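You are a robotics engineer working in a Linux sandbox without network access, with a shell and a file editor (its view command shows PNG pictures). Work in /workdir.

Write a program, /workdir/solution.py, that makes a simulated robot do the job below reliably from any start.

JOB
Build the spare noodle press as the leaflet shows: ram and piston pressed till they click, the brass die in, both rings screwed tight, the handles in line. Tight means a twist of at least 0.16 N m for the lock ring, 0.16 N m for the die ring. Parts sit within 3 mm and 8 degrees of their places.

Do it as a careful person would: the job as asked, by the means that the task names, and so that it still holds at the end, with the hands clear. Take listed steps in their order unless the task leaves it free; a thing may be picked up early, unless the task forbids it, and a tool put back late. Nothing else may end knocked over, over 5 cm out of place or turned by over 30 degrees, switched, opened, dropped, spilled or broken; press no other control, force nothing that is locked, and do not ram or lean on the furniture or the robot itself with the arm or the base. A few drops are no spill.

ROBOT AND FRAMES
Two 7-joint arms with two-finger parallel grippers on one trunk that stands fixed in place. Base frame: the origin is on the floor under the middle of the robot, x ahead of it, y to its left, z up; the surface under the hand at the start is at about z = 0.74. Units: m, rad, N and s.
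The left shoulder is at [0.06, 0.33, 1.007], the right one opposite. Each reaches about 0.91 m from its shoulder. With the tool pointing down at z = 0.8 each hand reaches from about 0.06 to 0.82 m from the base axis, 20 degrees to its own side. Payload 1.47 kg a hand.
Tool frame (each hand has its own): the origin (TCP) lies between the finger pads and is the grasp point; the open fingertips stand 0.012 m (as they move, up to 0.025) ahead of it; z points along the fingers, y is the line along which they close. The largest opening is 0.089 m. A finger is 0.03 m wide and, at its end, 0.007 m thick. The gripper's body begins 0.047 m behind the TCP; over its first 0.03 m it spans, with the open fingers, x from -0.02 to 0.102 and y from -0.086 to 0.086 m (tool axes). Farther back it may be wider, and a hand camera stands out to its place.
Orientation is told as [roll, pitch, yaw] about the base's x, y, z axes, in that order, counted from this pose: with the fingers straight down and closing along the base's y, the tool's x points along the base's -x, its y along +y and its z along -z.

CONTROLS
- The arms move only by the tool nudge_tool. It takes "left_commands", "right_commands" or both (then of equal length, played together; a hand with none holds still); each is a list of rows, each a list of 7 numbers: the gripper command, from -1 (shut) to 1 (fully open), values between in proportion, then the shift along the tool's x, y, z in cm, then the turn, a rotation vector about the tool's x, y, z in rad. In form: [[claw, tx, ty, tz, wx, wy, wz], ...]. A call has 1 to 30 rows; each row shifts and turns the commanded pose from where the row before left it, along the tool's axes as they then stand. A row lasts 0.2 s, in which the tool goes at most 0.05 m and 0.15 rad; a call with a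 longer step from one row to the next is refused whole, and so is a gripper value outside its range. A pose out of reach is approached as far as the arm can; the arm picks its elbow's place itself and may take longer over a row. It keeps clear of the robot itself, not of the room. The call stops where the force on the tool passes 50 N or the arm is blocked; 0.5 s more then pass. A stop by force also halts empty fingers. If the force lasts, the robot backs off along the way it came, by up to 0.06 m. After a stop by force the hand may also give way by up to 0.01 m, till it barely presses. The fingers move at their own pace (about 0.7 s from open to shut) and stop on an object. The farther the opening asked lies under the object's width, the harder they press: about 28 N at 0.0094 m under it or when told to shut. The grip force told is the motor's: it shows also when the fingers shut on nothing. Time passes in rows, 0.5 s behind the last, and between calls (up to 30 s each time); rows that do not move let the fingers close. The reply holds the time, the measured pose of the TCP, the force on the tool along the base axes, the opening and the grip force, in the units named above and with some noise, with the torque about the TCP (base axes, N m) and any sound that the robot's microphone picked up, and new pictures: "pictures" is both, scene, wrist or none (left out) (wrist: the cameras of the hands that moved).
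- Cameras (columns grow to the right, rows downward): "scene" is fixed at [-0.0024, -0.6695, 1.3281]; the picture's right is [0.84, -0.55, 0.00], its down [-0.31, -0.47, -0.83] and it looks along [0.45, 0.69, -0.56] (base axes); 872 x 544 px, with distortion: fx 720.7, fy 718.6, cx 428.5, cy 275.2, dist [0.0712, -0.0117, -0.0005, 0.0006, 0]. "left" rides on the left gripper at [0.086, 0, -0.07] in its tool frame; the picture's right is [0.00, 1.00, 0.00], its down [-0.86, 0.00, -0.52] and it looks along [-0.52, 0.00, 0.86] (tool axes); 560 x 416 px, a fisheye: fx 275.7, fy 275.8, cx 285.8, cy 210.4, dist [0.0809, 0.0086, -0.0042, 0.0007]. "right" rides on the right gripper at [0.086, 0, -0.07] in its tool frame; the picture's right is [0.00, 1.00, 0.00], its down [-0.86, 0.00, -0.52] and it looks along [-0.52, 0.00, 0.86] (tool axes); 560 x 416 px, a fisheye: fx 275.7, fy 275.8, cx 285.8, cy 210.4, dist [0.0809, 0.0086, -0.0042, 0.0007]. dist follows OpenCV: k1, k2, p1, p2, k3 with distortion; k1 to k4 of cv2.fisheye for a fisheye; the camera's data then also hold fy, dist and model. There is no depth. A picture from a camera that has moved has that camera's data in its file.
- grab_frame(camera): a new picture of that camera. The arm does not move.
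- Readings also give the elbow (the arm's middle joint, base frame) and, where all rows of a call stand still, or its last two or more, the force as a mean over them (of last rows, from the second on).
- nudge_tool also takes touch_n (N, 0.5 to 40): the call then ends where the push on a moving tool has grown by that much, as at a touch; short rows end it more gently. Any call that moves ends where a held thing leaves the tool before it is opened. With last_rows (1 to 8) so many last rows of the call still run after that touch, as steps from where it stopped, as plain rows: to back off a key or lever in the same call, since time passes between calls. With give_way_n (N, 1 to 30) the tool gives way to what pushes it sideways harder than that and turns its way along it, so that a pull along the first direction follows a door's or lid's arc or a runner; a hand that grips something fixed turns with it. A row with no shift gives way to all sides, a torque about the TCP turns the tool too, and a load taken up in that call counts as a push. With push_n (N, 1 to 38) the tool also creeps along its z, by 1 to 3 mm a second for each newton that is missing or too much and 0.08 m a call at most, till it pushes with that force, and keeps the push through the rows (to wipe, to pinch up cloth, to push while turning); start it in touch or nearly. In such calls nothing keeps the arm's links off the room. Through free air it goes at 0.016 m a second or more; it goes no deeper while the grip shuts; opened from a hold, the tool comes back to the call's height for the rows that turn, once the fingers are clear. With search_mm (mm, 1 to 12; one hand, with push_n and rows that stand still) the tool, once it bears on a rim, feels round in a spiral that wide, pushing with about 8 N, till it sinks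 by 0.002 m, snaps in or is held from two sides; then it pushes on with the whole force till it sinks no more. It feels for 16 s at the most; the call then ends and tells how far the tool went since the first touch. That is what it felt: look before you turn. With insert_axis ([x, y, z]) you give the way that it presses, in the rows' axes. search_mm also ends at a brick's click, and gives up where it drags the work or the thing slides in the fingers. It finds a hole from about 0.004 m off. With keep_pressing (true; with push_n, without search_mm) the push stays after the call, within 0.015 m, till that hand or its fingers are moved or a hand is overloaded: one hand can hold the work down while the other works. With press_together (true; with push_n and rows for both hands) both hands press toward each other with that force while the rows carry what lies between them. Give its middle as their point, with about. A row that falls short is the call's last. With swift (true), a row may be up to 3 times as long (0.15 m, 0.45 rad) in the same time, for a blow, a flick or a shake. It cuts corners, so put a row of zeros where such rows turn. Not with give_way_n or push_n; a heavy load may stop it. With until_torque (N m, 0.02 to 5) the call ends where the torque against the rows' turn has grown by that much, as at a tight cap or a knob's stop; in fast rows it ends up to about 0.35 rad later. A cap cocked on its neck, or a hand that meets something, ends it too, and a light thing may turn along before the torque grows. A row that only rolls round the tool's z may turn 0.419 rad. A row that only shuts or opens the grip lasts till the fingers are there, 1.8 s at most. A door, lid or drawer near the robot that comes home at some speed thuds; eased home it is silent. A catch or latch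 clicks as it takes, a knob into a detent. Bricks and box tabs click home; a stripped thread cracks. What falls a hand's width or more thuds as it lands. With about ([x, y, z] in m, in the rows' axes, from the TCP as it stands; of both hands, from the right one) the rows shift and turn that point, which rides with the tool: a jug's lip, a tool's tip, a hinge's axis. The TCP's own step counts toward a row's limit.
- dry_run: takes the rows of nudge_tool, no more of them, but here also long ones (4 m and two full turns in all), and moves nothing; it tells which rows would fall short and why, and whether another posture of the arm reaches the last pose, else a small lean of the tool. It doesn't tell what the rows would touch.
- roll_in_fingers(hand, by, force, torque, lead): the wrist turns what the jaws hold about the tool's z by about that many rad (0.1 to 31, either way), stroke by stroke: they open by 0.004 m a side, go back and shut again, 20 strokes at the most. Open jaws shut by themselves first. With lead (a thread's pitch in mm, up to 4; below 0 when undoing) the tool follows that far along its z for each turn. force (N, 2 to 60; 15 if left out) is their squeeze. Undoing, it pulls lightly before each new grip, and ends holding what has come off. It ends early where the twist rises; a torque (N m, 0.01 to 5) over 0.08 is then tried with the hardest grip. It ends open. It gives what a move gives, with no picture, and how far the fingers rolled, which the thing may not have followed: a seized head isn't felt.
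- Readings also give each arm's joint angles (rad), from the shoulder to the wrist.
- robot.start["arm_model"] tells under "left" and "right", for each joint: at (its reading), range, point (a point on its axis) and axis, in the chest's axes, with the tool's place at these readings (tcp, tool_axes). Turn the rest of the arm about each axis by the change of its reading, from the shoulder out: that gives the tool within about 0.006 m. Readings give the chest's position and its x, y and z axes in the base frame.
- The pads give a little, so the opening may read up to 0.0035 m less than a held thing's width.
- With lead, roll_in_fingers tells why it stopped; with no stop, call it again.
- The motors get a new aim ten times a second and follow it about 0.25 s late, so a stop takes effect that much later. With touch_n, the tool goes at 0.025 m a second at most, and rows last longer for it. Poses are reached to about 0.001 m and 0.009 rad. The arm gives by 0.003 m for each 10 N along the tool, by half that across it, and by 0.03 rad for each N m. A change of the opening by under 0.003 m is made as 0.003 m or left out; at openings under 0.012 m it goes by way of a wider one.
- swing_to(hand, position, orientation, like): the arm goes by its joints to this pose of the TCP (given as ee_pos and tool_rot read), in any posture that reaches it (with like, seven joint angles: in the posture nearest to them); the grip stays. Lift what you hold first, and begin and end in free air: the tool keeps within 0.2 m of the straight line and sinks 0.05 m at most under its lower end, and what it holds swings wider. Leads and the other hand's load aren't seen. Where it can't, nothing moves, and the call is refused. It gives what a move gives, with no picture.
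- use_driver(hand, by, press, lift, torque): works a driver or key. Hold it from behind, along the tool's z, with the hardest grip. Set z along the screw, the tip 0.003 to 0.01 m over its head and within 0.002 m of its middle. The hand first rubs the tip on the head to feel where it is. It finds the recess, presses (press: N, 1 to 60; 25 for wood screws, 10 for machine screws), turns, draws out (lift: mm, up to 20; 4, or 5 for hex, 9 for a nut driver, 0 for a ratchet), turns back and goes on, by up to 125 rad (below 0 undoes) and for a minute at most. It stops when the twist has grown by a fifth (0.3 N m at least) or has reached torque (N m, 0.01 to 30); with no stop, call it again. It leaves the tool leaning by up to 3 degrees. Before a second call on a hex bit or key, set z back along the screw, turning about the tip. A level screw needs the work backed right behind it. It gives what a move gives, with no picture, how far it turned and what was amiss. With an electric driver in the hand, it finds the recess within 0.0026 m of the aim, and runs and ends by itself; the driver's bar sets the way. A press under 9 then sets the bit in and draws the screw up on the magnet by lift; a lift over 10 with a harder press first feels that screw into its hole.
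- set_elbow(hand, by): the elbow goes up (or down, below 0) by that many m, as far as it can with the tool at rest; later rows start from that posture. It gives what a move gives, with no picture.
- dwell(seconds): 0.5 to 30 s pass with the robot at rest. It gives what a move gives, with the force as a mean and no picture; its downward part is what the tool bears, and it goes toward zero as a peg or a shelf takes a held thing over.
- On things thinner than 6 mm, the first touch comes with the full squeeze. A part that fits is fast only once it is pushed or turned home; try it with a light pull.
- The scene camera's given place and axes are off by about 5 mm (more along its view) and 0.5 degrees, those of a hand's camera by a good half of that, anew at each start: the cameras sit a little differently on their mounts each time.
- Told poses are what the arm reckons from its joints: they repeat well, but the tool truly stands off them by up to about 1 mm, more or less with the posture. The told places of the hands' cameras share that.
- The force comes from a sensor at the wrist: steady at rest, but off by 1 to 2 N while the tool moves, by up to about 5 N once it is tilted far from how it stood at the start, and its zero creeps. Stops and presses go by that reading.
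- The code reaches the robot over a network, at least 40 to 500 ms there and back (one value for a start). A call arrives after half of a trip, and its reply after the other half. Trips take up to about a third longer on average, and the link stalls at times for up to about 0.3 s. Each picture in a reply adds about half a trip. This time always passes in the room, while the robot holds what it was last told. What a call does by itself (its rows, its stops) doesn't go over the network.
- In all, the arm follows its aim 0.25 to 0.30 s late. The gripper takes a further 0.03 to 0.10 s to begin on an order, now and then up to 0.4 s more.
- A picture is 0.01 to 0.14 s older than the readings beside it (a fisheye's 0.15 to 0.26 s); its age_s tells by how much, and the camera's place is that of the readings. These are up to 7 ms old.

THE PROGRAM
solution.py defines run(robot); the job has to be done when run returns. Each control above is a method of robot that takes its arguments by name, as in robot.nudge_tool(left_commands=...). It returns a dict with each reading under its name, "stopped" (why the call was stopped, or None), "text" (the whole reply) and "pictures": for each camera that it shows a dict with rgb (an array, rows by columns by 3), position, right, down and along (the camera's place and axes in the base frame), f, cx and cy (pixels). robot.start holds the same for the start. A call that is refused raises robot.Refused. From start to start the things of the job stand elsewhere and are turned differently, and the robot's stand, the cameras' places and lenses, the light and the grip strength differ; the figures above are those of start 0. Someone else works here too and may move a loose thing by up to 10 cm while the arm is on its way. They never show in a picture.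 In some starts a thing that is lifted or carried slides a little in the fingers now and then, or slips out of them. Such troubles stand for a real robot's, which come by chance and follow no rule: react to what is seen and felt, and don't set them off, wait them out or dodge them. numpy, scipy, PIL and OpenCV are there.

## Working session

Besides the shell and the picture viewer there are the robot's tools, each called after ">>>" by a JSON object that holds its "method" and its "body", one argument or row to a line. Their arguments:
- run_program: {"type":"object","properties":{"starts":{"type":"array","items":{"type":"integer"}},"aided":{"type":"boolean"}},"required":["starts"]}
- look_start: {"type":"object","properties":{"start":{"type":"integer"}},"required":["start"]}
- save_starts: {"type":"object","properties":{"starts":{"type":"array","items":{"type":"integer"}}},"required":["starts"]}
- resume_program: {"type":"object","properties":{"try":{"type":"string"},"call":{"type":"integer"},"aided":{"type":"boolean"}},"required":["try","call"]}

Start 0 reads:
time: 0.0
left_ee_pos: [0.4832, 0.2269, 0.9996]
left_tool_rot: [0.0, -0.002, 0.0]
left_contact_force: [0.0, 0.0, 0.0]
left_torque: [0.0, 0.0, 0.0]
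left_finger_gap: 0.0889
left_grasp_force: 0.0
left_joint angles: [1.63, -0.466, -1.199, 2.072, -0.454, 1.281, -2.534]
left_elbow: [0.1158, 0.4422, 1.2769]
right_ee_pos: [0.4414, -0.139, 1.0002]
right_tool_rot: [0.0, 0.0, 0.0]
right_contact_force: [0.0, 0.0, 0.0]
right_torque: [0.0, 0.0, 0.0]
right_finger_gap: 0.0889
right_grasp_force: 0.1
right_joint angles: [1.143, -0.204, -0.628, 2.119, -0.129, 1.19, -2.569]
right_elbow: [0.0809, -0.359, 1.303]
chest position: [0.0001, 0.0, 1.0069]
chest axes: [[1.0, -0.0002, 0.0], [0.0002, 1.0, 0.0], [0.0, 0.0, 1.0]]
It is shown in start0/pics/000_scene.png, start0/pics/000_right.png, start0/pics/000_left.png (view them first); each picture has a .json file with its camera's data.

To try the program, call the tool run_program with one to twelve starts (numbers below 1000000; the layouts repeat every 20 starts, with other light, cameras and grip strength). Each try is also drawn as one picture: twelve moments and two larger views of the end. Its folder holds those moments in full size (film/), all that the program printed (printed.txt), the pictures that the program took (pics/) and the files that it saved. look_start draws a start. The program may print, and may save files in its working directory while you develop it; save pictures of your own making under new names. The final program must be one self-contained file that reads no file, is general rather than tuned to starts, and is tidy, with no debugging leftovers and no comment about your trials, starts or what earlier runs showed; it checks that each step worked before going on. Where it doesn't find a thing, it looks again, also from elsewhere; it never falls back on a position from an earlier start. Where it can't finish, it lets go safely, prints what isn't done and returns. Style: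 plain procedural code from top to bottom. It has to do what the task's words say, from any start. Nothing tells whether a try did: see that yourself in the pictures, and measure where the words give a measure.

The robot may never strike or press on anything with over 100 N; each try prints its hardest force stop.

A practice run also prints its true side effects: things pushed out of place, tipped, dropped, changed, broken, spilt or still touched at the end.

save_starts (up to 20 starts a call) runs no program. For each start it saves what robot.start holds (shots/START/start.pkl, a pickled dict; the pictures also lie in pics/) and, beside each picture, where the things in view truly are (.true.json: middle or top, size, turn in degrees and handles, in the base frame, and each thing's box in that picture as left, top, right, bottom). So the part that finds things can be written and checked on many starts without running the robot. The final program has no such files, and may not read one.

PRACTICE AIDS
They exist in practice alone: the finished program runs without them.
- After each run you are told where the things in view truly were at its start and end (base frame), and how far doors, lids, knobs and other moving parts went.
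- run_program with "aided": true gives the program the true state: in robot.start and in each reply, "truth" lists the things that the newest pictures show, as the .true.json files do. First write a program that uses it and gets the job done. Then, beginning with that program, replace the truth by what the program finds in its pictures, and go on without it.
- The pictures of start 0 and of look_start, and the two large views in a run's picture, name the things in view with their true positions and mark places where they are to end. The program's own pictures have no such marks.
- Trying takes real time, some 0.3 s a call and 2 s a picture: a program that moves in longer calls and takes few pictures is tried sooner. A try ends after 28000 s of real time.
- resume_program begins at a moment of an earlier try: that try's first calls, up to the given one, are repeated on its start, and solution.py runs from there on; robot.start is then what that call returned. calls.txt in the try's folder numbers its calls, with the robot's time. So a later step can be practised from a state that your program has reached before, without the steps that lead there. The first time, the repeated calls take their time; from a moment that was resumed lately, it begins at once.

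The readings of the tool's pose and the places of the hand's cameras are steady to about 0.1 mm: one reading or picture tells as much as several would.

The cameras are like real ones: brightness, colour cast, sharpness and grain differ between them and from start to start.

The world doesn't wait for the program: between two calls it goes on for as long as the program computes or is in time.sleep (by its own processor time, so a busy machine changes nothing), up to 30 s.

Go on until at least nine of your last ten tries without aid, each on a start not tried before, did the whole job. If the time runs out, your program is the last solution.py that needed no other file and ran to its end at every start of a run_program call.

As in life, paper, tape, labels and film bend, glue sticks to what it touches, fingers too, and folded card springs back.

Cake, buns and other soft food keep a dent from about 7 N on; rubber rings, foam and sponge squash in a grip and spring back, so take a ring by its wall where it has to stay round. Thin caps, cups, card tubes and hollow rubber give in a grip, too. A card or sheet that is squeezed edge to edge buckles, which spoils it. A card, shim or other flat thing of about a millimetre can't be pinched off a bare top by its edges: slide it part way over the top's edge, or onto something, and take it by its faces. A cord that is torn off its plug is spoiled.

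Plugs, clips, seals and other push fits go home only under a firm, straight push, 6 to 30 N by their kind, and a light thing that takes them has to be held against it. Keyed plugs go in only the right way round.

```bash
cd /workdir; ls -laR . | head -50; cat start0/pics/*.json; nproc; free -g; python3 -c "import cv2, scipy, numpy; print(cv2.__version__, scipy.__version__, numpy.__version__)"
```

```text
.:
total 16
drwxr-xr-x  4 agent agent 4096 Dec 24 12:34 .
drwxr-xr-x 22 root  root  4096 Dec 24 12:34 ..
drwxr-xr-x  2 agent agent 4096 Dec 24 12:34 pics
drwxr-xr-x  3 agent agent 4096 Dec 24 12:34 start0

./pics:
total 8
drwxr-xr-x 2 agent agent 4096 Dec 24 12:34 .
drwxr-xr-x 4 agent agent 4096 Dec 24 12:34 ..

./start0:
total 12
drwxr-xr-x 3 agent agent 4096 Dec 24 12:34 .
drwxr-xr-x 4 agent agent 4096 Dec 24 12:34 ..
drwxr-xr-x 2 agent agent 4096 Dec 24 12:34 pics

./start0/pics:
total 1312
drwxr-xr-x 2 agent agent   4096 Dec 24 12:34 .
drwxr-xr-x 3 agent agent   4096 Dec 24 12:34 ..
-rw-r--r-- 1 agent agent    272 Jan  1  1970 000_left.json
-rw-r--r-- 1 agent agent 349987 Jan  1  1970 000_left.png
-rw-r--r-- 1 agent agent    269 Jan  1  1970 000_right.json
-rw-r--r-- 1 agent agent 304434 Jan  1  1970 000_right.png
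-rw-r--r-- 1 agent agent    279 Jan  1  1970 000_scene.json
-rw-r--r-- 1 agent agent 661544 Jan  1  1970 000_scene.png
{"position": [0.3969, 0.2278, 1.0691], "right": [0.0004, 1.0, -0.0007], "down": [0.8551, 0.0001, 0.5185], "along": [0.5185, -0.0008, -0.8551], "f": 275.7, "cx": 285.8, "cy": 210.4, "fy": 275.8, "dist": [0.0809, 0.0086, -0.0042, 0.0007], "model": "fisheye", "age_s": 0.222}{"position": [0.3549, -0.138, 1.0698], "right": [0.0002, 1.0, -0.0011], "down": [0.8554, 0.0003, 0.518], "along": [0.518, -0.001, -0.8554], "f": 275.7, "cx": 285.8, "cy": 210.4, "fy": 275.8, "dist": [0.0809, 0.0086, -0.0042, 0.0007], "model": "fisheye", "age_s": 0.237}{"position": [-0.0024, -0.6695, 1.3281], "right": [0.8381, -0.5455, 0.0], "down": [-0.3062, -0.4704, -0.8276], "along": [0.4515, 0.6936, -0.5613], "f": 720.7, "cx": 428.5, "cy": 275.2, "fy": 718.6, "dist": [0.0712, -0.0117, -0.0005, 0.0006, 0], "model": "radial", "age_s": 0.059}2
               total        used        free      shared  buff/cache   available
Mem:               3           0           3           0           0           3
Swap:              0           0           0
4.12.0 1.16.1 2.3.5
```

View /workdir/start0/pics/000_scene.png

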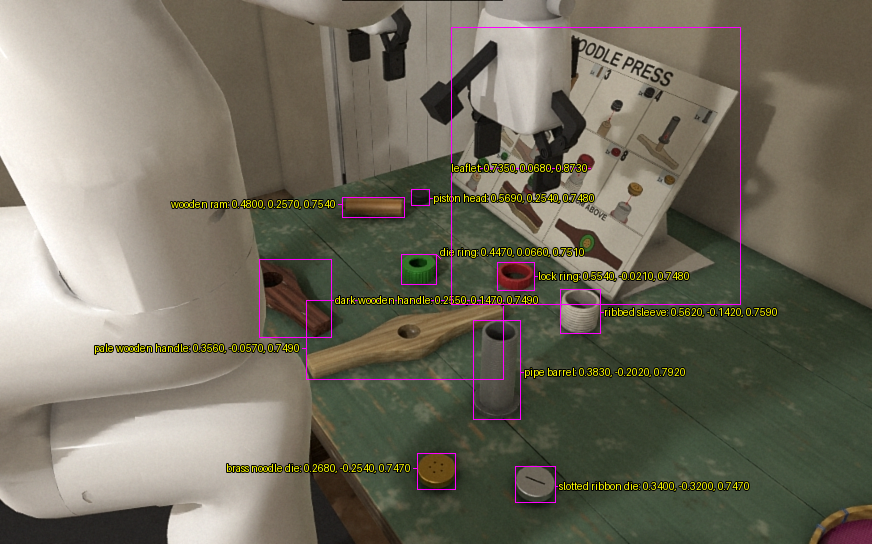

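View /workdir/start0/pics/000_right.png

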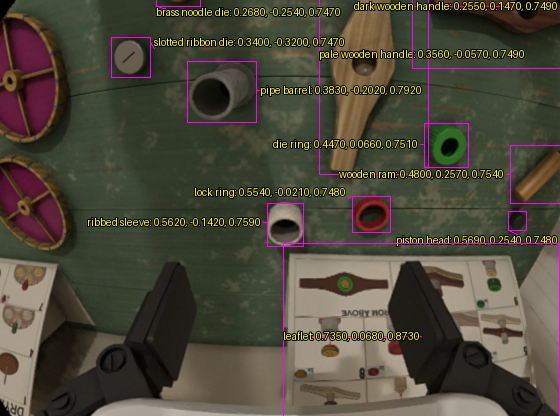

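View /workdir/start0/pics/000_left.png

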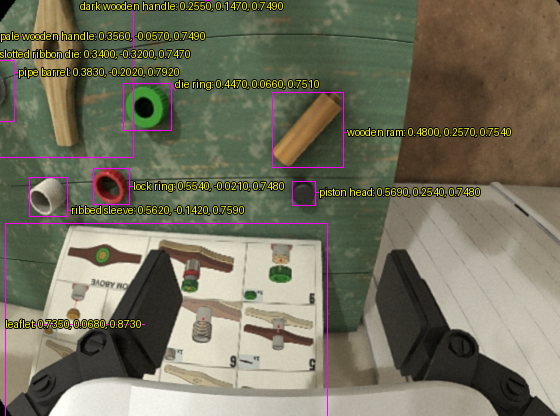

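>>> {"method": "save_starts", "body": {
  "starts": [0,1,2,3,4,5,6,7,8,9,10,11,12,13,14,15,16,17,18,19]
}}

```text
shots/0: start.pkl, pics/000_scene.true.json, pics/000_right.true.json, pics/000_left.true.json
shots/1: start.pkl, pics/000_scene.true.json, pics/000_right.true.json, pics/000_left.true.json
shots/2: start.pkl, pics/000_scene.true.json, pics/000_right.true.json, pics/000_left.true.json
shots/3: start.pkl, pics/000_scene.true.json, pics/000_right.true.json, pics/000_left.true.json
shots/4: start.pkl, pics/000_scene.true.json, pics/000_right.true.json, pics/000_left.true.json
shots/5: start.pkl, pics/000_scene.true.json, pics/000_right.true.json, pics/000_left.true.json
shots/6: start.pkl, pics/000_scene.true.json, pics/000_right.true.json, pics/000_left.true.json
shots/7: start.pkl, pics/000_scene.true.json, pics/000_right.true.json, pics/000_left.true.json
shots/8: start.pkl, pics/000_scene.true.json, pics/000_right.true.json, pics/000_left.true.json
shots/9: start.pkl, pics/000_scene.true.json, pics/000_right.true.json, pics/000_left.true.json
shots/10: start.pkl, pics/000_scene.true.json, pics/000_right.true.json, pics/000_left.true.json
shots/11: start.pkl, pics/000_scene.true.json, pics/000_right.true.json, pics/000_left.true.json
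shots/12: start.pkl, pics/000_scene.true.json, pics/000_right.true.json, pics/000_left.true.json
shots/13: start.pkl, pics/000_scene.true.json, pics/000_right.true.json, pics/000_left.true.json
shots/14: start.pkl, pics/000_scene.true.json, pics/000_right.true.json, pics/000_left.true.json
shots/15: start.pkl, pics/000_scene.true.json, pics/000_right.true.json, pics/000_left.true.json
shots/16: start.pkl, pics/000_scene.true.json, pics/000_right.true.json, pics/000_left.true.json
shots/17: start.pkl, pics/000_scene.true.json, pics/000_right.true.json, pics/000_left.true.json
shots/18: start.pkl, pics/000_scene.true.json, pics/000_right.true.json, pics/000_left.true.json
shots/19: start.pkl, pics/000_scene.true.json, pics/000_right.true.json, pics/000_left.true.json
```

>>> {"method": "look_start", "body": {
  "start": 1
}}

```text
time: 0.0
left_ee_pos: [0.4205, 0.1932, 1.0652]
left_tool_rot: [0.0, 0.0, 0.0]
left_contact_force: [0.0, 0.0, 0.0]
left_torque: [0.0, 0.0, 0.0]
left_finger_gap: 0.0888
left_grasp_force: 0.0
left_joint angles: [0.67, -0.33, -0.258, 2.08, -0.084, 1.382, -2.7]
left_elbow: [0.0319, 0.37, 1.3011]
right_ee_pos: [0.436, -0.1555, 1.033]
right_tool_rot: [0.0, 0.0, 0.0]
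right_contact_force: [0.0, 0.0, 0.0]
right_torque: [0.0, 0.0, 0.0]
right_finger_gap: 0.0888
right_grasp_force: 0.1
right_joint angles: [1.45, -0.365, -0.874, 2.072, -0.286, 1.319, -2.459]
right_elbow: [0.0909, -0.407, 1.2928]
chest position: [0.0, 0.0001, 1.0071]
chest axes: [[1.0, -0.0002, 0.0], [0.0002, 1.0, 0.0], [0.0, 0.0, 1.0]]
pictures: runs/002_start1/pics/000_scene.png, runs/002_start1/pics/000_right.png, runs/002_start1/pics/000_left.png
```

```bash
cd /workdir; cat shots/0/pics/000_scene.true.json; ls shots/0/pics; python3 -c "
import pickle
d=pickle.load(open('shots/0/start.pkl','rb'))
for k,v in d.items():
    if k=='pictures':
        for c,p in v.items(): print(c,{a:(b if a!='rgb' else b.shape) for a,b in p.items()})
    else: print(k,repr(v))
"
```

```text
{"time_s": 0.0, "things": [{"name": "pale wooden handle", "centre": [0.356, -0.057, 0.749], "size": [0.26, 0.066, 0.018], "yaw": 173.0, "tilt": 0, "foot_top_z": [0.74, 0.758], "box": [306, 300, 503, 379]}, {"name": "pipe barrel", "centre": [0.383, -0.202, 0.792], "size": [0.052, 0.052, 0.104], "yaw": -29.0, "tilt": 0, "foot_top_z": [0.74, 0.844], "box": [473, 320, 520, 419]}, {"name": "dark wooden handle", "centre": [0.255, 0.147, 0.749], "size": [0.26, 0.066, 0.018], "yaw": 98.0, "tilt": 0, "foot_top_z": [0.74, 0.758], "box": [259, 259, 331, 337]}, {"name": "ribbed sleeve", "centre": [0.562, -0.142, 0.759], "size": [0.046, 0.046, 0.038], "yaw": -156.0, "tilt": 0, "foot_top_z": [0.74, 0.778], "box": [560, 289, 600, 333]}, {"name": "brass noodle die", "centre": [0.268, -0.254, 0.747], "size": [0.038, 0.038, 0.015], "yaw": -145.0, "tilt": 0, "foot_top_z": [0.74, 0.755], "box": [417, 453, 455, 489]}, {"name": "wooden ram", "centre": [0.48, 0.257, 0.754], "size": [0.028, 0.028, 0.1], "yaw": -130.0, "tilt":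 90, "foot_top_z": [0.74, 0.768], "box": [342, 197, 404, 217]}, {"name": "piston head", "centre": [0.569, 0.254, 0.748], "size": [0.03, 0.03, 0.016], "yaw": -175.0, "tilt": 0, "foot_top_z": [0.74, 0.756], "box": [411, 189, 429, 205]}, {"name": "lock ring", "centre": [0.554, -0.021, 0.748], "size": [0.049, 0.049, 0.016], "yaw": -175.0, "tilt": 0, "foot_top_z": [0.74, 0.756], "box": [497, 262, 534, 290]}, {"name": "die ring", "centre": [0.447, 0.066, 0.751], "size": [0.048, 0.048, 0.022], "yaw": 157.0, "tilt": 0, "foot_top_z": [0.74, 0.762], "box": [401, 254, 436, 284]}, {"name": "slotted ribbon die", "centre": [0.34, -0.32, 0.747], "size": [0.038, 0.038, 0.015], "yaw": -60.0, "tilt": 0, "foot_top_z": [0.74, 0.755], "box": [515, 466, 555, 502]}, {"name": "leaflet", "centre": [0.735, 0.068, 0.873], "size": [0.42, 0.193, 0.265], "yaw": -93.0, "tilt": 0, "foot_top_z": [0.74, 1.005], "box": [451, 27, 740, 304]}]}000_left.json
000_left.png
000_left.true.json
000_right.json
000_right.png
000_right.true.json
000_scene.json
000_scene.png
000_scene.true.json
stopped None
text 'time: 0.0\nleft_ee_pos: [0.4832, 0.2269, 0.9996]\nleft_tool_rot: [0.0, -0.002, 0.0]\nleft_contact_force: [0.0, 0.0, 0.0]\nleft_torque: [0.0, 0.0, 0.0]\nleft_finger_gap: 0.0889\nleft_grasp_force: 0.0\nleft_joint angles: [1.63, -0.466, -1.199, 2.072, -0.454, 1.281, -2.534]\nleft_elbow: [0.1158, 0.4422, 1.2769]\nright_ee_pos: [0.4414, -0.139, 1.0002]\nright_tool_rot: [0.0, 0.0, 0.0]\nright_contact_force: [0.0, 0.0, 0.0]\nright_torque: [0.0, 0.0, 0.0]\nright_finger_gap: 0.0889\nright_grasp_force: 0.1\nright_joint angles: [1.143, -0.204, -0.628, 2.119, -0.129, 1.19, -2.569]\nright_elbow: [0.0809, -0.359, 1.303]\nchest position: [0.0001, 0.0, 1.0069]\nchest axes: [[1.0, -0.0002, 0.0], [0.0002, 1.0, 0.0], [0.0, 0.0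, 1.0]]'
time 0.0
left_ee_pos [0.4832, 0.2269, 0.9996]
left_tool_rot [0.0, -0.002, 0.0]
left_contact_force [0.0, 0.0, 0.0]
left_torque [0.0, 0.0, 0.0]
left_finger_gap 0.0889
left_grasp_force 0.0
left_joint angles [1.63, -0.466, -1.199, 2.072, -0.454, 1.281, -2.534]
left_elbow [0.1158, 0.4422, 1.2769]
right_ee_pos [0.4414, -0.139, 1.0002]
right_tool_rot [0.0, 0.0, 0.0]
right_contact_force [0.0, 0.0, 0.0]
right_torque [0.0, 0.0, 0.0]
right_finger_gap 0.0889
right_grasp_force 0.1
right_joint angles [1.143, -0.204, -0.628, 2.119, -0.129, 1.19, -2.569]
right_elbow [0.0809, -0.359, 1.303]
chest position [0.0001, 0.0, 1.0069]
chest axes [[1.0, -0.0002, 0.0], [0.0002, 1.0, 0.0], [0.0, 0.0, 1.0]]
scene {'position': array([-0.0024, -0.6695,  1.3281]), 'right': array([ 0.8381, -0.5455,  0.    ]), 'down': array([-0.3062, -0.4704, -0.8276]), 'along': array([ 0.4515,  0.6936, -0.5613]), 'f': 720.7, 'cx': 428.5, 'cy': 275.2, 'fy': 718.6, 'dist': array([ 0.0712, -0.0117, -0.0005,  0.0006,  0.    ]), 'model': 'radial', 'age_s': 0.059, 'rgb': (544, 872, 3)}
right {'position': array([ 0.3549, -0.138 ,  1.0698]), 'right': array([ 2.0e-04,  1.0e+00, -1.1e-03]), 'down': array([8.554e-01, 3.000e-04, 5.180e-01]), 'along': array([ 0.518 , -0.001 , -0.8554]), 'f': 275.7, 'cx': 285.8, 'cy': 210.4, 'fy': 275.8, 'dist': array([ 0.0809,  0.0086, -0.0042,  0.0007]), 'model': 'fisheye', 'age_s': 0.237, 'rgb': (416, 560, 3)}
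left {'position': array([0.3969, 0.2278, 1.0691]), 'right': array([ 4.e-04,  1.e+00, -7.e-04]), 'down': array([8.551e-01, 1.000e-04, 5.185e-01]), 'along': array([ 5.185e-01, -8.000e-04, -8.551e-01]), 'f': 275.7, 'cx': 285.8, 'cy': 210.4, 'fy': 275.8, 'dist': array([ 0.0809,  0.0086, -0.0042,  0.0007]), 'model': 'fisheye', 'age_s': 0.222, 'rgb': (416, 560, 3)}
arm_model {'left': {'at': [1.62979, -0.46618, -1.19974, 2.07136, -0.45309, 1.28037, -2.53369], 'range': [[-3.05433, 3.05433], [-2.02458, 2.05949], [-3.05433, 3.05433], [-0.05236, 3.15905], [-3.05433, 3.05433], [-1.65806, 3.10669], [-3.05433, 3.05433]], 'point': [[0.06, 0.33, 0.0], [0.06, 0.33, 0.0], [0.0678, 0.4615, 0.2617], [0.1156, 0.4416, 0.2703], [0.4207, 0.2706, 0.2392], [0.4207, 0.2706, 0.2392], [0.4832, 0.2272, 0.1423]], 'axis': [[0.0, 0.0, -1.0], [0.9983, -0.059, 0.0], [-0.0265, -0.4487, -0.8933], [0.4111, 0.8096, -0.4189], [-0.7867, 0.5473, 0.2858], [0.5713, 0.8208, 0.0007], [-0.0009, -0.0002, 1.0]], 'slides': [False, False, False, False, False, False, False], 'tcp': [0.4833, 0.2272, -0.0075], 'tool_axes': [[-1.0, 0.0001, -0.0009], [0.0001, 1.0, 0.0002], [0.0009, 0.0002, -1.0]]}, 'right': {'at': [1.14267, -0.2042, -0.62902, 2.11918, -0.12881, 1.19101, -2.56982], 'range': [[-3.05433, 3.05433], [-2.02458, 2.05949], [-3.05433, 3.05433], [-0.05236, 3.15905], [-3.05433, 3.05433], [-1.65806, 3.10669], [-3.05433, 3.05433]], 'point': [[0.06, -0.33, 0.0], [0.06, -0.33, 0.0], [0.0353, -0.384, 0.2869], [0.0807, -0.3591, 0.2955], [0.3776, -0.1799, 0.24], [0.3776, -0.1799, 0.24], [0.4415, -0.1388, 0.143]], 'axis': [[0.0, 0.0, 1.0], [-0.9098, 0.4152, 0.0], [-0.0842, -0.1845, 0.9792], [-0.4965, 0.8598, 0.1193], [0.7812, 0.5025, -0.3705], [-0.541, 0.841, 0.0], [0.0002, 0.0001, -1.0]], 'slides': [False, False, False, False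, False, False, False], 'tcp': [0.4416, -0.1388, -0.0068], 'tool_axes': [[-1.0, 0.0002, -0.0002], [0.0002, 1.0, 0.0001], [0.0002, 0.0001, -1.0]]}}
```

View /workdir/runs/002_start1/pics/000_scene.png

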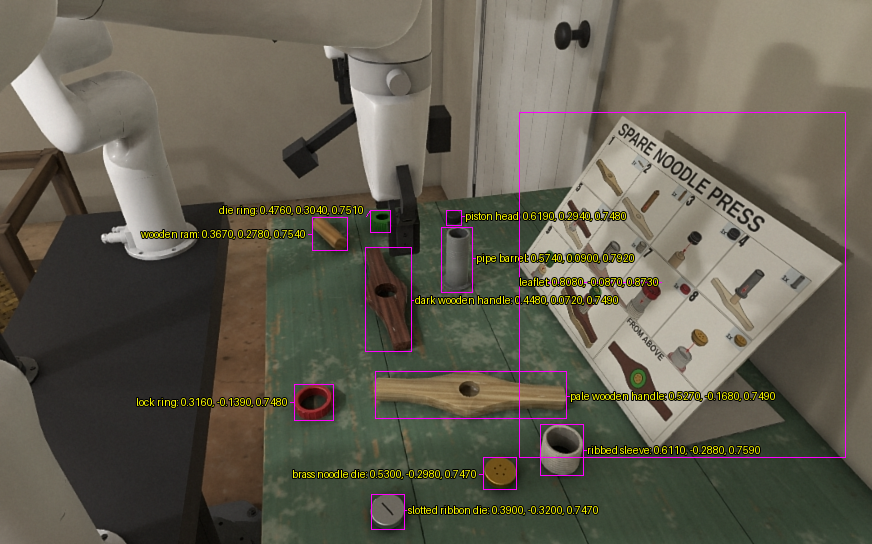

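```bash
cd /workdir; cat > lay.py <<'E'
import json,glob,pickle
import numpy as np, cv2
for s in range(20):
    T={}
    for c in ['scene','left','right']:
        for t in json.load(open(f'shots/{s}/pics/000_{c}.true.json'))['things']:
            T[t['name']]=t
    d=pickle.load(open(f'shots/{s}/start.pkl','rb'))
    print('==',s,d['left_ee_pos'],d['right_ee_pos'],d['pictures']['scene']['position'],d['chest position'])
    for n in sorted(T): t=T[n]; print('  ',n,t['centre'],t['size'],t['yaw'],t['tilt'],t['foot_top_z'])
E
python3 lay.py | head -120
python3 - <<'E'
import cv2,numpy as np
for k in range(2):
    ims=[cv2.resize(cv2.imread(f'/workdir/shots/{s}/pics/000_scene.png'),(545,340)) for s in range(k*10,k*10+10)]
    ims+=[ims[0]*0]*2
    cv2.imwrite(f'/workdir/pics/m{k}.png',np.vstack([np.hstack(ims[i*3:i*3+3]) for i in range(4)]))
E
```

```text
== 0 [0.4832, 0.2269, 0.9996] [0.4414, -0.139, 1.0002] [-0.0024 -0.6695  1.3281] [0.0001, 0.0, 1.0069]
   brass noodle die [0.268, -0.254, 0.747] [0.038, 0.038, 0.015] -145.0 0 [0.74, 0.755]
   dark wooden handle [0.255, 0.147, 0.749] [0.26, 0.066, 0.018] 98.0 0 [0.74, 0.758]
   die ring [0.447, 0.066, 0.751] [0.048, 0.048, 0.022] 157.0 0 [0.74, 0.762]
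   leaflet [0.735, 0.068, 0.873] [0.42, 0.193, 0.265] -93.0 0 [0.74, 1.005]
   lock ring [0.554, -0.021, 0.748] [0.049, 0.049, 0.016] -175.0 0 [0.74, 0.756]
   pale wooden handle [0.356, -0.057, 0.749] [0.26, 0.066, 0.018] 173.0 0 [0.74, 0.758]
   pipe barrel [0.383, -0.202, 0.792] [0.052, 0.052, 0.104] -29.0 0 [0.74, 0.844]
   piston head [0.569, 0.254, 0.748] [0.03, 0.03, 0.016] -175.0 0 [0.74, 0.756]
   ribbed sleeve [0.562, -0.142, 0.759] [0.046, 0.046, 0.038] -156.0 0 [0.74, 0.778]
   slotted ribbon die [0.34, -0.32, 0.747] [0.038, 0.038, 0.015] -60.0 0 [0.74, 0.755]
   wooden ram [0.48, 0.257, 0.754] [0.028, 0.028, 0.1] -130.0 90 [0.74, 0.768]
== 1 [0.4205, 0.1932, 1.0652] [0.436, -0.1555, 1.033] [ 0.357  -0.703   1.3709] [0.0, 0.0001, 1.0071]
   brass noodle die [0.53, -0.298, 0.747] [0.038, 0.038, 0.015] 145.0 0 [0.74, 0.755]
   dark wooden handle [0.448, 0.072, 0.749] [0.26, 0.066, 0.018] 92.0 0 [0.74, 0.758]
   die ring [0.476, 0.304, 0.751] [0.048, 0.048, 0.022] -13.0 0 [0.74, 0.762]
   leaflet [0.808, -0.087, 0.873] [0.42, 0.193, 0.265] -86.0 0 [0.74, 1.005]
   lock ring [0.316, -0.139, 0.748] [0.049, 0.049, 0.016] -122.0 0 [0.74, 0.756]
   pale wooden handle [0.527, -0.168, 0.749] [0.26, 0.066, 0.018] 164.0 0 [0.74, 0.758]
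   pipe barrel [0.574, 0.09, 0.792] [0.052, 0.052, 0.104] -123.0 0 [0.74, 0.844]
   piston head [0.619, 0.294, 0.748] [0.03, 0.03, 0.016] -43.0 0 [0.74, 0.756]
   ribbed sleeve [0.611, -0.288, 0.759] [0.046, 0.046, 0.038] -161.0 0 [0.74, 0.778]
   slotted ribbon die [0.39, -0.32, 0.747] [0.038, 0.038, 0.015] -60.0 0 [0.74, 0.755]
   wooden ram [0.367, 0.278, 0.754] [0.028, 0.028, 0.1] -157.0 90 [0.74, 0.768]
== 2 [0.5422, 0.3301, 1.0263] [0.449, -0.1127, 0.9843] [ 0.1088 -0.6965  1.4761] [0.0001, 0.0002, 1.0068]
   brass noodle die [0.557, -0.368, 0.747] [0.038, 0.038, 0.015] 37.0 0 [0.74, 0.755]
   dark wooden handle [0.322, 0.317, 0.749] [0.26, 0.066, 0.018] -111.0 0 [0.74, 0.758]
   die ring [0.624, 0.292, 0.751] [0.048, 0.048, 0.022] -8.0 0 [0.74, 0.762]
   leaflet [0.764, -0.014, 0.873] [0.42, 0.193, 0.265] -93.0 0 [0.74, 1.005]
   lock ring [0.297, -0.039, 0.748] [0.049, 0.049, 0.016] 151.0 0 [0.74, 0.756]
   pale wooden handle [0.461, 0.082, 0.749] [0.26, 0.066, 0.018] 166.0 0 [0.74, 0.758]
   pink mesh rack [0.335, -0.465, 0.75] [0.18, 0.18, 0.02] -90.0 0 [0.74, 0.76]
   pipe barrel [0.431, -0.102, 0.792] [0.052, 0.052, 0.104] 18.0 0 [0.74, 0.844]
   piston head [0.602, 0.221, 0.748] [0.03, 0.03, 0.016] 162.0 0 [0.74, 0.756]
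   ribbed sleeve [0.567, -0.104, 0.759] [0.046, 0.046, 0.038] -82.0 0 [0.74, 0.778]
   slotted ribbon die [0.34, -0.27, 0.747] [0.038, 0.038, 0.015] -60.0 0 [0.74, 0.755]
   wooden ram [0.51, 0.308, 0.754] [0.028, 0.028, 0.1] 116.0 90 [0.74, 0.768]
== 3 [0.4402, 0.1436, 1.032] [0.4337, -0.1632, 1.0414] [ 0.3376 -0.7043  1.4912] [-0.0, -0.0, 1.0069]
   brass noodle die [0.489, -0.085, 0.747] [0.038, 0.038, 0.015] -158.0 0 [0.74, 0.755]
   dark wooden handle [0.459, 0.111, 0.749] [0.26, 0.066, 0.018] -83.0 0 [0.74, 0.758]
   die ring [0.585, 0.065, 0.751] [0.048, 0.048, 0.022] -8.0 0 [0.74, 0.762]
   lock ring [0.613, -0.382, 0.748] [0.049, 0.049, 0.016] 114.0 0 [0.74, 0.756]
   pale wooden handle [0.592, -0.19, 0.749] [0.26, 0.066, 0.018] 8.0 0 [0.74, 0.758]
   pipe barrel [0.426, -0.321, 0.792] [0.052, 0.052, 0.104] 21.0 0 [0.74, 0.844]
   piston head [0.731, 0.221, 0.748] [0.03, 0.03, 0.016] -61.0 0 [0.74, 0.756]
   ribbed sleeve [0.509, -0.29, 0.759] [0.046, 0.046, 0.038] -75.0 0 [0.74, 0.778]
   slotted ribbon die [0.49, -0.42, 0.747] [0.038, 0.038, 0.015] -60.0 0 [0.74, 0.755]
   wooden ram [0.69, -0.008, 0.754] [0.028, 0.028, 0.1] 161.0 90 [0.74, 0.768]
== 4 [0.4404, 0.1428, 0.9859] [0.4314, -0.2798, 0.9951] [ 0.0738 -0.7512  1.3533] [0.0001, -0.0, 1.0069]
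   brass noodle die [0.622, -0.289, 0.747] [0.038, 0.038, 0.015] 166.0 0 [0.74, 0.755]
   dark wooden handle [0.36, -0.027, 0.749] [0.26, 0.066, 0.018] -84.0 0 [0.74, 0.758]
   die ring [0.606, -0.016, 0.751] [0.048, 0.048, 0.022] 72.0 0 [0.74, 0.762]
   leaflet [0.813, -0.188, 0.873] [0.42, 0.193, 0.265] -92.0 0 [0.74, 1.005]
   lock ring [0.337, -0.308, 0.748] [0.049, 0.049, 0.016] -16.0 0 [0.74, 0.756]
   pale wooden handle [0.488, -0.108, 0.749] [0.26, 0.066, 0.018] 91.0 0 [0.74, 0.758]
   pipe barrel [0.626, -0.178, 0.792] [0.052, 0.052, 0.104] 156.0 0 [0.74, 0.844]
   piston head [0.459, 0.086, 0.748] [0.03, 0.03, 0.016] -129.0 0 [0.74, 0.756]
   ribbed sleeve [0.547, -0.416, 0.759] [0.046, 0.046, 0.038] 169.0 0 [0.74, 0.778]
   slotted ribbon die [0.39, -0.47, 0.747] [0.038, 0.038, 0.015] -60.0 0 [0.74, 0.755]
   wooden ram [0.504, 0.158, 0.754] [0.028, 0.028, 0.1] -111.0 90 [0.74, 0.768]
== 5 [0.4515, 0.1012, 1.0526] [0.3901, -0.2486, 1.0775] [ 0.1149 -0.8172  1.3933] [-0.0001, 0.0, 1.0069]
   brass noodle die [0.669, -0.111, 0.747] [0.038, 0.038, 0.015] 90.0 0 [0.74, 0.755]
   dark wooden handle [0.357, 0.052, 0.749] [0.26, 0.066, 0.018] 112.0 0 [0.74, 0.758]
   die ring [0.718, 0.164, 0.751] [0.048, 0.048, 0.022] 95.0 0 [0.74, 0.762]
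   lock ring [0.467, -0.34, 0.748] [0.049, 0.049, 0.016] 138.0 0 [0.74, 0.756]
   pale wooden handle [0.561, -0.213, 0.749] [0.26, 0.066, 0.018] 93.0 0 [0.74, 0.758]
   pipe barrel [0.428, -0.15, 0.792] [0.052, 0.052, 0.104] 42.0 0 [0.74, 0.844]
   piston head [0.692, 0.041, 0.748] [0.03, 0.03, 0.016] -75.0 0 [0.74, 0.756]
   ribbed sleeve [0.569, -0.423, 0.759] [0.046, 0.046, 0.038] 120.0 0 [0.74, 0.778]
   slotted ribbon die [0.44, -0.42, 0.747] [0.038, 0.038, 0.015] -60.0 0 [0.74, 0.755]
   wooden ram [0.504, 0.073, 0.754] [0.028, 0.028, 0.1] 79.0 90 [0.74, 0.768]
== 6 [0.3982, 0.2355, 1.0594] [0.4294, -0.1718, 1.0157] [ 0.4557 -0.6873  1.4338] [0.0001, 0.0001, 1.0068]
   brass noodle die [0.678, -0.187, 0.747] [0.038, 0.038, 0.015] -92.0 0 [0.74, 0.755]
   dark wooden handle [0.399, 0.221, 0.749] [0.26, 0.066, 0.018] 112.0 0 [0.74, 0.758]
   die ring [0.618, 0.015, 0.751] [0.048, 0.048, 0.022] 148.0 0 [0.74, 0.762]
   lock ring [0.624, -0.093, 0.748] [0.049, 0.049, 0.016] 176.0 0 [0.74, 0.756]
   pale wooden handle [0.53, 0.03, 0.749] [0.26, 0.066, 0.018] -90.0 0 [0.74, 0.758]
   pink mesh rack [0.435, -0.465, 0.75] [0.18, 0.18, 0.02] -90.0 0 [0.74, 0.76]
   pipe barrel [0.682, 0.147, 0.792] [0.052, 0.052, 0.104] 30.0 0 [0.74, 0.844]
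   piston head [0.444, 0.004, 0.748] [0.03, 0.03, 0.016] 52.0 0 [0.74, 0.756]
   ribbed sleeve [0.554, -0.171, 0.759] [0.046, 0.046, 0.038] 150.0 0 [0.74, 0.778]
   slotted ribbon die [0.44, -0.27, 0.747] [0.038, 0.038, 0.015] -60.0 0 [0.74, 0.755]
   wooden ram [0.773, 0.206, 0.754] [0.028, 0.028, 0.1] -1.0 90 [0.74, 0.768]
== 7 [0.3833, 0.0803, 1.0884] [0.4642, -0.3182, 0.9926] [0.0488 0.6112 1.3882] [0.0, -0.0, 1.0069]
   brass noodle die [0.48, -0.419, 0.747] [0.038, 0.038, 0.015] 56.0 0 [0.74, 0.755]
   dark wooden handle [0.583, 0.043, 0.749] [0.26, 0.066, 0.018] -80.0 0 [0.74, 0.758]
   die ring [0.386, 0.268, 0.751] [0.048, 0.048, 0.022] -95.0 0 [0.74, 0.762]
   leaflet [0.772, -0.066, 0.873] [0.42, 0.193, 0.265] -87.0 0 [0.74, 1.005]
   lock ring [0.543, -0.293, 0.748] [0.049, 0.049, 0.016] -124.0 0 [0.74, 0.756]
   pale wooden handle [0.349, -0.159, 0.749] [0.26, 0.066, 0.018] 176.0 0 [0.74, 0.758]
   pink mesh rack [0.535, -0.635, 0.75] [0.18, 0.18, 0.02] -70.0 0 [0.74, 0.76]
   pipe barrel [0.53, -0.161, 0.792] [0.052, 0.052, 0.104] 161.0 0 [0.74, 0.844]
   piston head [0.466, 0.066, 0.748] [0.03, 0.03, 0.016] -173.0 0 [0.74, 0.756]
   ribbed sleeve [0.269, -0.25, 0.759] [0.046, 0.046, 0.038] 6.0 0 [0.74, 0.778]
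   slotted ribbon die [0.34, -0.37, 0.747] [0.038, 0.038, 0.015] -60.0 0 [0.74, 0.755]
   wooden ram [0.641, 0.251, 0.754] [0.028, 0.028, 0.1] -45.0 90 [0.74, 0.768]
== 8 [0.3803, 0.0964, 1.0697] [0.384, -0.2585, 1.0647] [ 0.0417 -0.1237  1.6807] [-0.0001, 0.0002, 1.0069]
   brass noodle die [0.464, -0.38, 0.747] [0.038, 0.038, 0.015] 125.0 0 [0.74, 0.755]
   dark wooden handle [0.3, -0.027, 0.749] [0.26, 0.066, 0.018] 95.0 0 [0.74, 0.758]
   die ring [0.408, 0.137, 0.751] [0.048, 0.048, 0.022] 166.0 0 [0.74, 0.762]
   leaflet [0.734, -0.11, 0.873] [0.42, 0.193, 0.265] -93.0 0 [0.74, 1.005]
   lock ring [0.297, -0.26, 0.748] [0.049, 0.049, 0.016] -47.0 0 [0.74, 0.756]
   pale wooden handle [0.46, -0.066, 0.749] [0.26, 0.066, 0.018] 84.0 0 [0.74, 0.758]
   pipe barrel [0.553, -0.332, 0.792] [0.052, 0.052, 0.104] 44.0 0 [0.74, 0.844]
   piston head [0.496, 0.164, 0.748] [0.03, 0.03, 0.016] 69.0 0 [0.74, 0.756]
   ribbed sleeve [0.384, -0.322, 0.759] [0.046, 0.046, 0.038] 122.0 0 [0.74, 0.778]
   slotted ribbon die [0.34, -0.47, 0.747] [0.038, 0.038, 0.015] -60.0 0 [0.74, 0.755]
   wooden ram [0.564, -0.156, 0.754] [0.028, 0.028, 0.1] 30.0 90 [0.74, 0.768]
== 9 [0.4487, 0.1129, 1.0515] [0.5805, -0.3115, 1.0047] [ 0.1774 -0.1349  1.7669] [0.0, -0.0001, 1.0069]
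   brass noodle die [0.305, -0.278, 0.747] [0.038, 0.038, 0.015] 10.0 0 [0.74, 0.755]
   dark wooden handle [0.287, 0.133, 0.749] [0.26, 0.066, 0.018] 78.0 0 [0.74, 0.758]
   die ring [0.56, -0.011, 0.751] [0.048, 0.048, 0.022] -129.0 0 [0.74, 0.762]
   leaflet [0.766, -0.074, 0.873] [0.42, 0.193, 0.265] -88.0 0 [0.74, 1.005]
   lock ring [0.44, -0.272, 0.748] [0.049, 0.049, 0.016] -163.0 0 [0.74, 0.756]
   pale wooden handle [0.542, -0.238, 0.749] [0.26, 0.066, 0.018] 86.0 0 [0.74, 0.758]
   pink mesh rack [0.335, -0.565, 0.75] [0.18, 0.18, 0.02] -90.0 0 [0.74, 0.76]
   pipe barrel [0.337, -0.144, 0.792] [0.052, 0.052, 0.104] 148.0 0 [0.74, 0.844]
   piston head [0.461, 0.291, 0.748] [0.03, 0.03, 0.016] 83.0 0 [0.74, 0.756]
   ribbed sleeve [0.427, -0.399, 0.759] [0.046, 0.046, 0.038] 138.0 0 [0.74, 0.778]
   slotted ribbon die [0.34, -0.37, 0.747] [0.038, 0.038, 0.015] -60.0 0 [0.74, 0.755]Exception ignored on flushing sys.stdout:
BrokenPipeError: [Errno 32] Broken pipe
```

View /workdir/pics/m0.png

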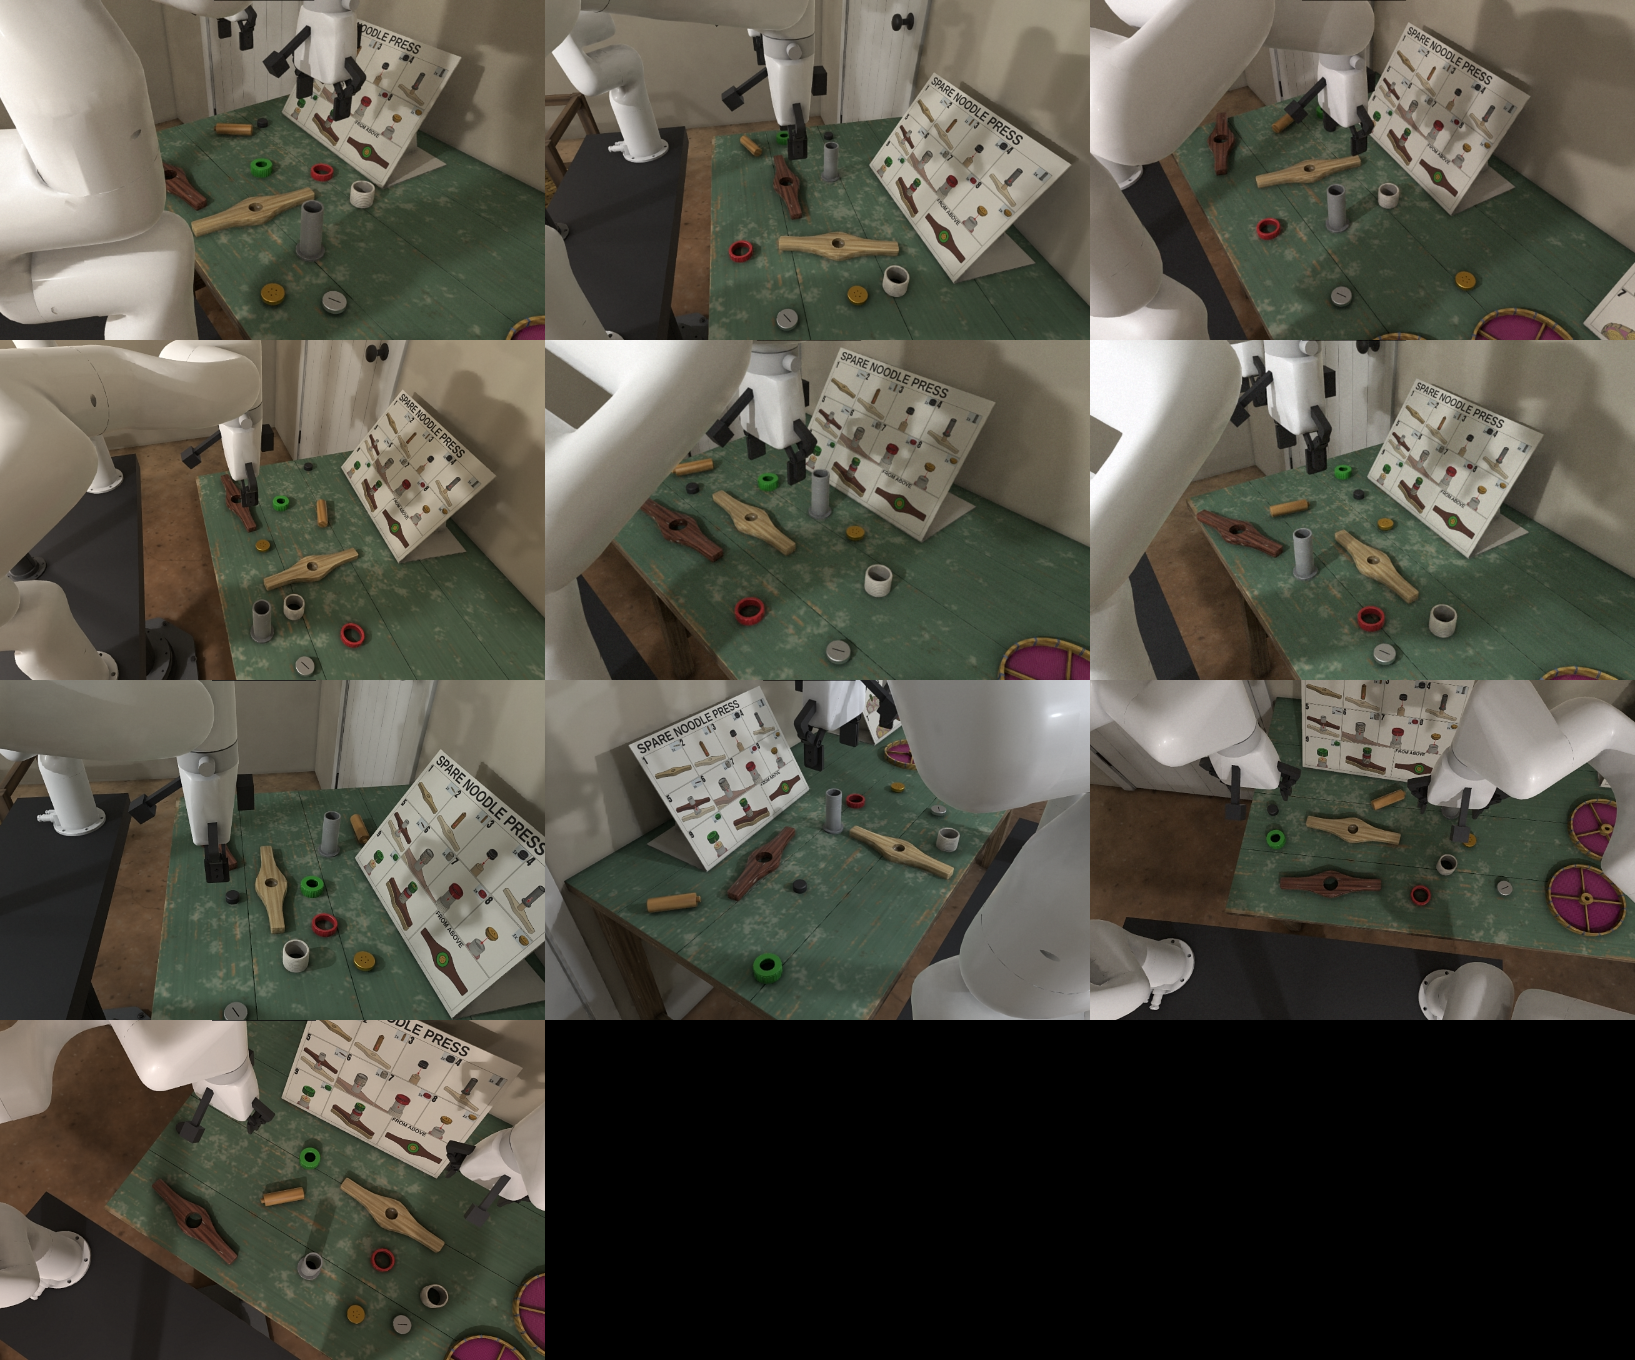

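```bash
cd /workdir; python3 - <<'E'
import json,pickle
for s in range(20):
    T={}
    for c in ['scene','left','right']:
        for t in json.load(open(f'shots/{s}/pics/000_{c}.true.json'))['things']:
            T[t['name']]=t
    ab={'pale wooden handle':'pale','dark wooden handle':'dark','wooden ram':'ram','piston head':'pis','pipe barrel':'bar','ribbed sleeve':'slv','lock ring':'lock','brass noodle die':'die','die ring':'dring','slotted ribbon die':'slot','leaflet':'leaf'}
    o=f'{s:2d}'
    for n,a in ab.items():
        t=T.get(n)
        o+=f" {a}:"+(f"{t['centre'][0]*100:.0f},{t['centre'][1]*100:.0f}"+(f"/{t['yaw']:.0f}" if a in('pale','dark','ram') else '')+(f"!{t['tilt']}" if t['tilt'] and a!='ram' else '') if t else '-')
    print(o,[(n,T[n]['centre']) for n in T if n not in ab], {t['foot_top_z'][0] for t in T.values()})
E
cat > lib0.py <<'E'
import numpy as np, cv2, pickle
from scipy.spatial.transform import Rotation as Rot
R0=np.diag([-1.,1.,-1.])
S={}
def rot(rpy): return Rot.from_euler('xyz',rpy).as_matrix()@R0
def rpy(R): return Rot.from_matrix(R@R0).as_euler('xyz')
def pose(h): return np.array(S['r'][h+'_ee_pos']), rot(S['r'][h+'_tool_rot'])
def rows_to(p,R,p1,R1,g,step=0.04,turn=0.14):
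    w=Rot.from_matrix(R.T@R1).as_rotvec()
    n=int(max(1,np.ceil(np.linalg.norm(p1-p)/step),np.ceil(np.linalg.norm(w)/turn)))
    rows=[];d=(p1-p)/n; Q=R.copy(); dR=Rot.from_rotvec(w/n).as_matrix()
    for i in range(n):
        rows.append([g,*(100*Q.T@d),*(w/n)]); Q=Q@dR
    return [[float(v) for v in r] for r in rows]
def go(h,p1,R1,g=1,pics='none',step=0.04,**kw):
    p,R=pose(h)
    rows=rows_to(p,R,np.array(p1,float),R1,g,step)
    while rows:
        c,rows=rows[:30],rows[30:]
        r=S['robot'].nudge_tool(**{h+'_commands':c},pictures=pics if not rows else 'none',**kw); S['r']=r
        if r['stopped']: print('STOP',r['stopped']); break
    return r
def init(robot): S['robot']=robot; S['r']=robot.start
def show(h,tag=''):
    r=S['r']; print(tag,'t',r['time'],h,r[h+'_ee_pos'],r[h+'_tool_rot'],'F',r[h+'_contact_force'],'T',r[h+'_torque'],'gap',r[h+'_finger_gap'],r[h+'_grasp_force'],'q',r[h+'_joint angles'],r['stopped'])
E
cat > body.py <<'E'
def run(robot):
    init(robot)
    go('right',[0.40,-0.35,1.05],rot([0,0,0]))
    print(S['r']['text'])
    n=np.array([-0.866,0,0.5]); up=np.array([0.5,0,0.866]); c=np.array([0.715,0.068,0.873])
    R=rot([0,-0.5,0])
    for dist,u,v in [(0.30,0,0),(0.17,0.14,0.03),(0.17,0.05,0.03),(0.17,-0.05,0.03),(0.17,-0.14,0.03),(0.17,-0.14,-0.05),(0.17,-0.05,-0.05),(0.17,0.05,-0.05),(0.17,0.14,-0.05)]:
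        cam=c+n*dist+np.array([0,u,0])+up*v
        p=cam-R@np.array([0.086,0,-0.07])
        r=go('left',p,R,pics='wrist'); show('left')
    print(r['text'])
E
cat lib0.py body.py > solution.py
```

```text
 0 pale:36,-6/173 dark:26,15/98 ram:48,26/-130 pis:57,25 bar:38,-20 slv:56,-14 lock:55,-2 die:27,-25 dring:45,7 slot:34,-32 leaf:74,7 [] {0.74}
 1 pale:53,-17/164 dark:45,7/92 ram:37,28/-157 pis:62,29 bar:57,9 slv:61,-29 lock:32,-14 die:53,-30 dring:48,30 slot:39,-32 leaf:81,-9 [] {0.74}
 2 pale:46,8/166 dark:32,32/-111 ram:51,31/116 pis:60,22 bar:43,-10 slv:57,-10 lock:30,-4 die:56,-37 dring:62,29 slot:34,-27 leaf:76,-1 [('pink mesh rack', [0.335, -0.465, 0.75])] {0.74}
 3 pale:59,-19/8 dark:46,11/-83 ram:69,-1/161 pis:73,22 bar:43,-32 slv:51,-29 lock:61,-38 die:49,-8 dring:58,6 slot:49,-42 leaf:- [] {0.74}
 4 pale:49,-11/91 dark:36,-3/-84 ram:50,16/-111 pis:46,9 bar:63,-18 slv:55,-42 lock:34,-31 die:62,-29 dring:61,-2 slot:39,-47 leaf:81,-19 [] {0.74}
 5 pale:56,-21/93 dark:36,5/112 ram:50,7/79 pis:69,4 bar:43,-15 slv:57,-42 lock:47,-34 die:67,-11 dring:72,16 slot:44,-42 leaf:- [] {0.74}
 6 pale:53,3/-90 dark:40,22/112 ram:77,21/-1 pis:44,0 bar:68,15 slv:55,-17 lock:62,-9 die:68,-19 dring:62,2 slot:44,-27 leaf:- [('pink mesh rack', [0.435, -0.465, 0.75])] {0.74}
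 7 pale:35,-16/176 dark:58,4/-80 ram:64,25/-45 pis:47,7 bar:53,-16 slv:27,-25 lock:54,-29 die:48,-42 dring:39,27 slot:34,-37 leaf:77,-7 [('pink mesh rack', [0.535, -0.635, 0.75])] {0.74}
 8 pale:46,-7/84 dark:30,-3/95 ram:56,-16/30 pis:50,16 bar:55,-33 slv:38,-32 lock:30,-26 die:46,-38 dring:41,14 slot:34,-47 leaf:73,-11 [] {0.74}
 9 pale:54,-24/86 dark:29,13/78 ram:44,-1/-137 pis:46,29 bar:34,-14 slv:43,-40 lock:44,-27 die:30,-28 dring:56,-1 slot:34,-37 leaf:77,-7 [('pink mesh rack', [0.335, -0.565, 0.75])] {0.74}
10 pale:45,2/-100 dark:32,21/92 ram:67,35/17 pis:55,17 bar:29,-14 slv:32,-5 lock:47,-25 die:40,-17 dring:49,28 slot:34,-27 leaf:67,-9 [] {0.74}
11 pale:56,-22/-9 dark:36,1/-92 ram:59,17/-120 pis:46,30 bar:36,-25 slv:45,1 lock:49,-12 die:60,-11 dring:44,13 slot:44,-32 leaf:- [('pink mesh rack', [0.435, -0.515, 0.75])] {0.74}
12 pale:53,-10/4 dark:34,-2/-87 ram:67,18/-71 pis:49,-27 bar:68,-46 slv:47,-18 lock:33,-28 die:61,-30 dring:53,14 slot:39,-47 leaf:- [] {0.74}
13 pale:50,-0/-76 dark:41,26/-143 ram:61,27/24 pis:61,-7 bar:51,-34 slv:33,-15 lock:58,-23 die:38,-6 dring:65,15 slot:39,-32 leaf:82,3 [] {0.74}
14 pale:39,-19/5 dark:33,5/-112 ram:34,28/117 pis:46,8 bar:61,-17 slv:52,-38 lock:53,-29 die:57,-3 dring:50,-10 slot:39,-37 leaf:- [] {0.74}
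15 pale:65,2/-90 dark:36,19/-71 ram:57,2/-4 pis:49,5 bar:54,-30 slv:33,-7 lock:45,-23 die:46,-6 dring:62,25 slot:39,-37 leaf:83,-5 [] {0.74}
16 pale:40,-4/-100 dark:27,-0/80 ram:48,18/162 pis:61,-5 bar:58,-16 slv:51,-4 lock:41,-27 die:32,-25 dring:70,29 slot:34,-32 leaf:76,-7 [('pink mesh rack', [0.535, -0.585, 0.75])] {0.74}
17 pale:48,-5/-17 dark:29,16/-89 ram:67,-6/167 pis:47,24 bar:56,-19 slv:62,-28 lock:36,-22 die:48,8 dring:59,12 slot:39,-32 leaf:- [] {0.74}
18 pale:41,-9/-13 dark:38,8/-176 ram:66,15/96 pis:58,8 bar:54,-33 slv:36,-20 lock:52,-22 die:34,-28 dring:60,26 slot:34,-37 leaf:75,-15 [('pink mesh rack', [0.335, -0.565, 0.75])] {0.74}
19 pale:41,-23/89 dark:41,8/-83 ram:54,-15/43 pis:32,-12 bar:60,-33 slv:32,-25 lock:55,-43 die:53,-28 dring:63,7 slot:39,-47 leaf:- [] {0.74}
```

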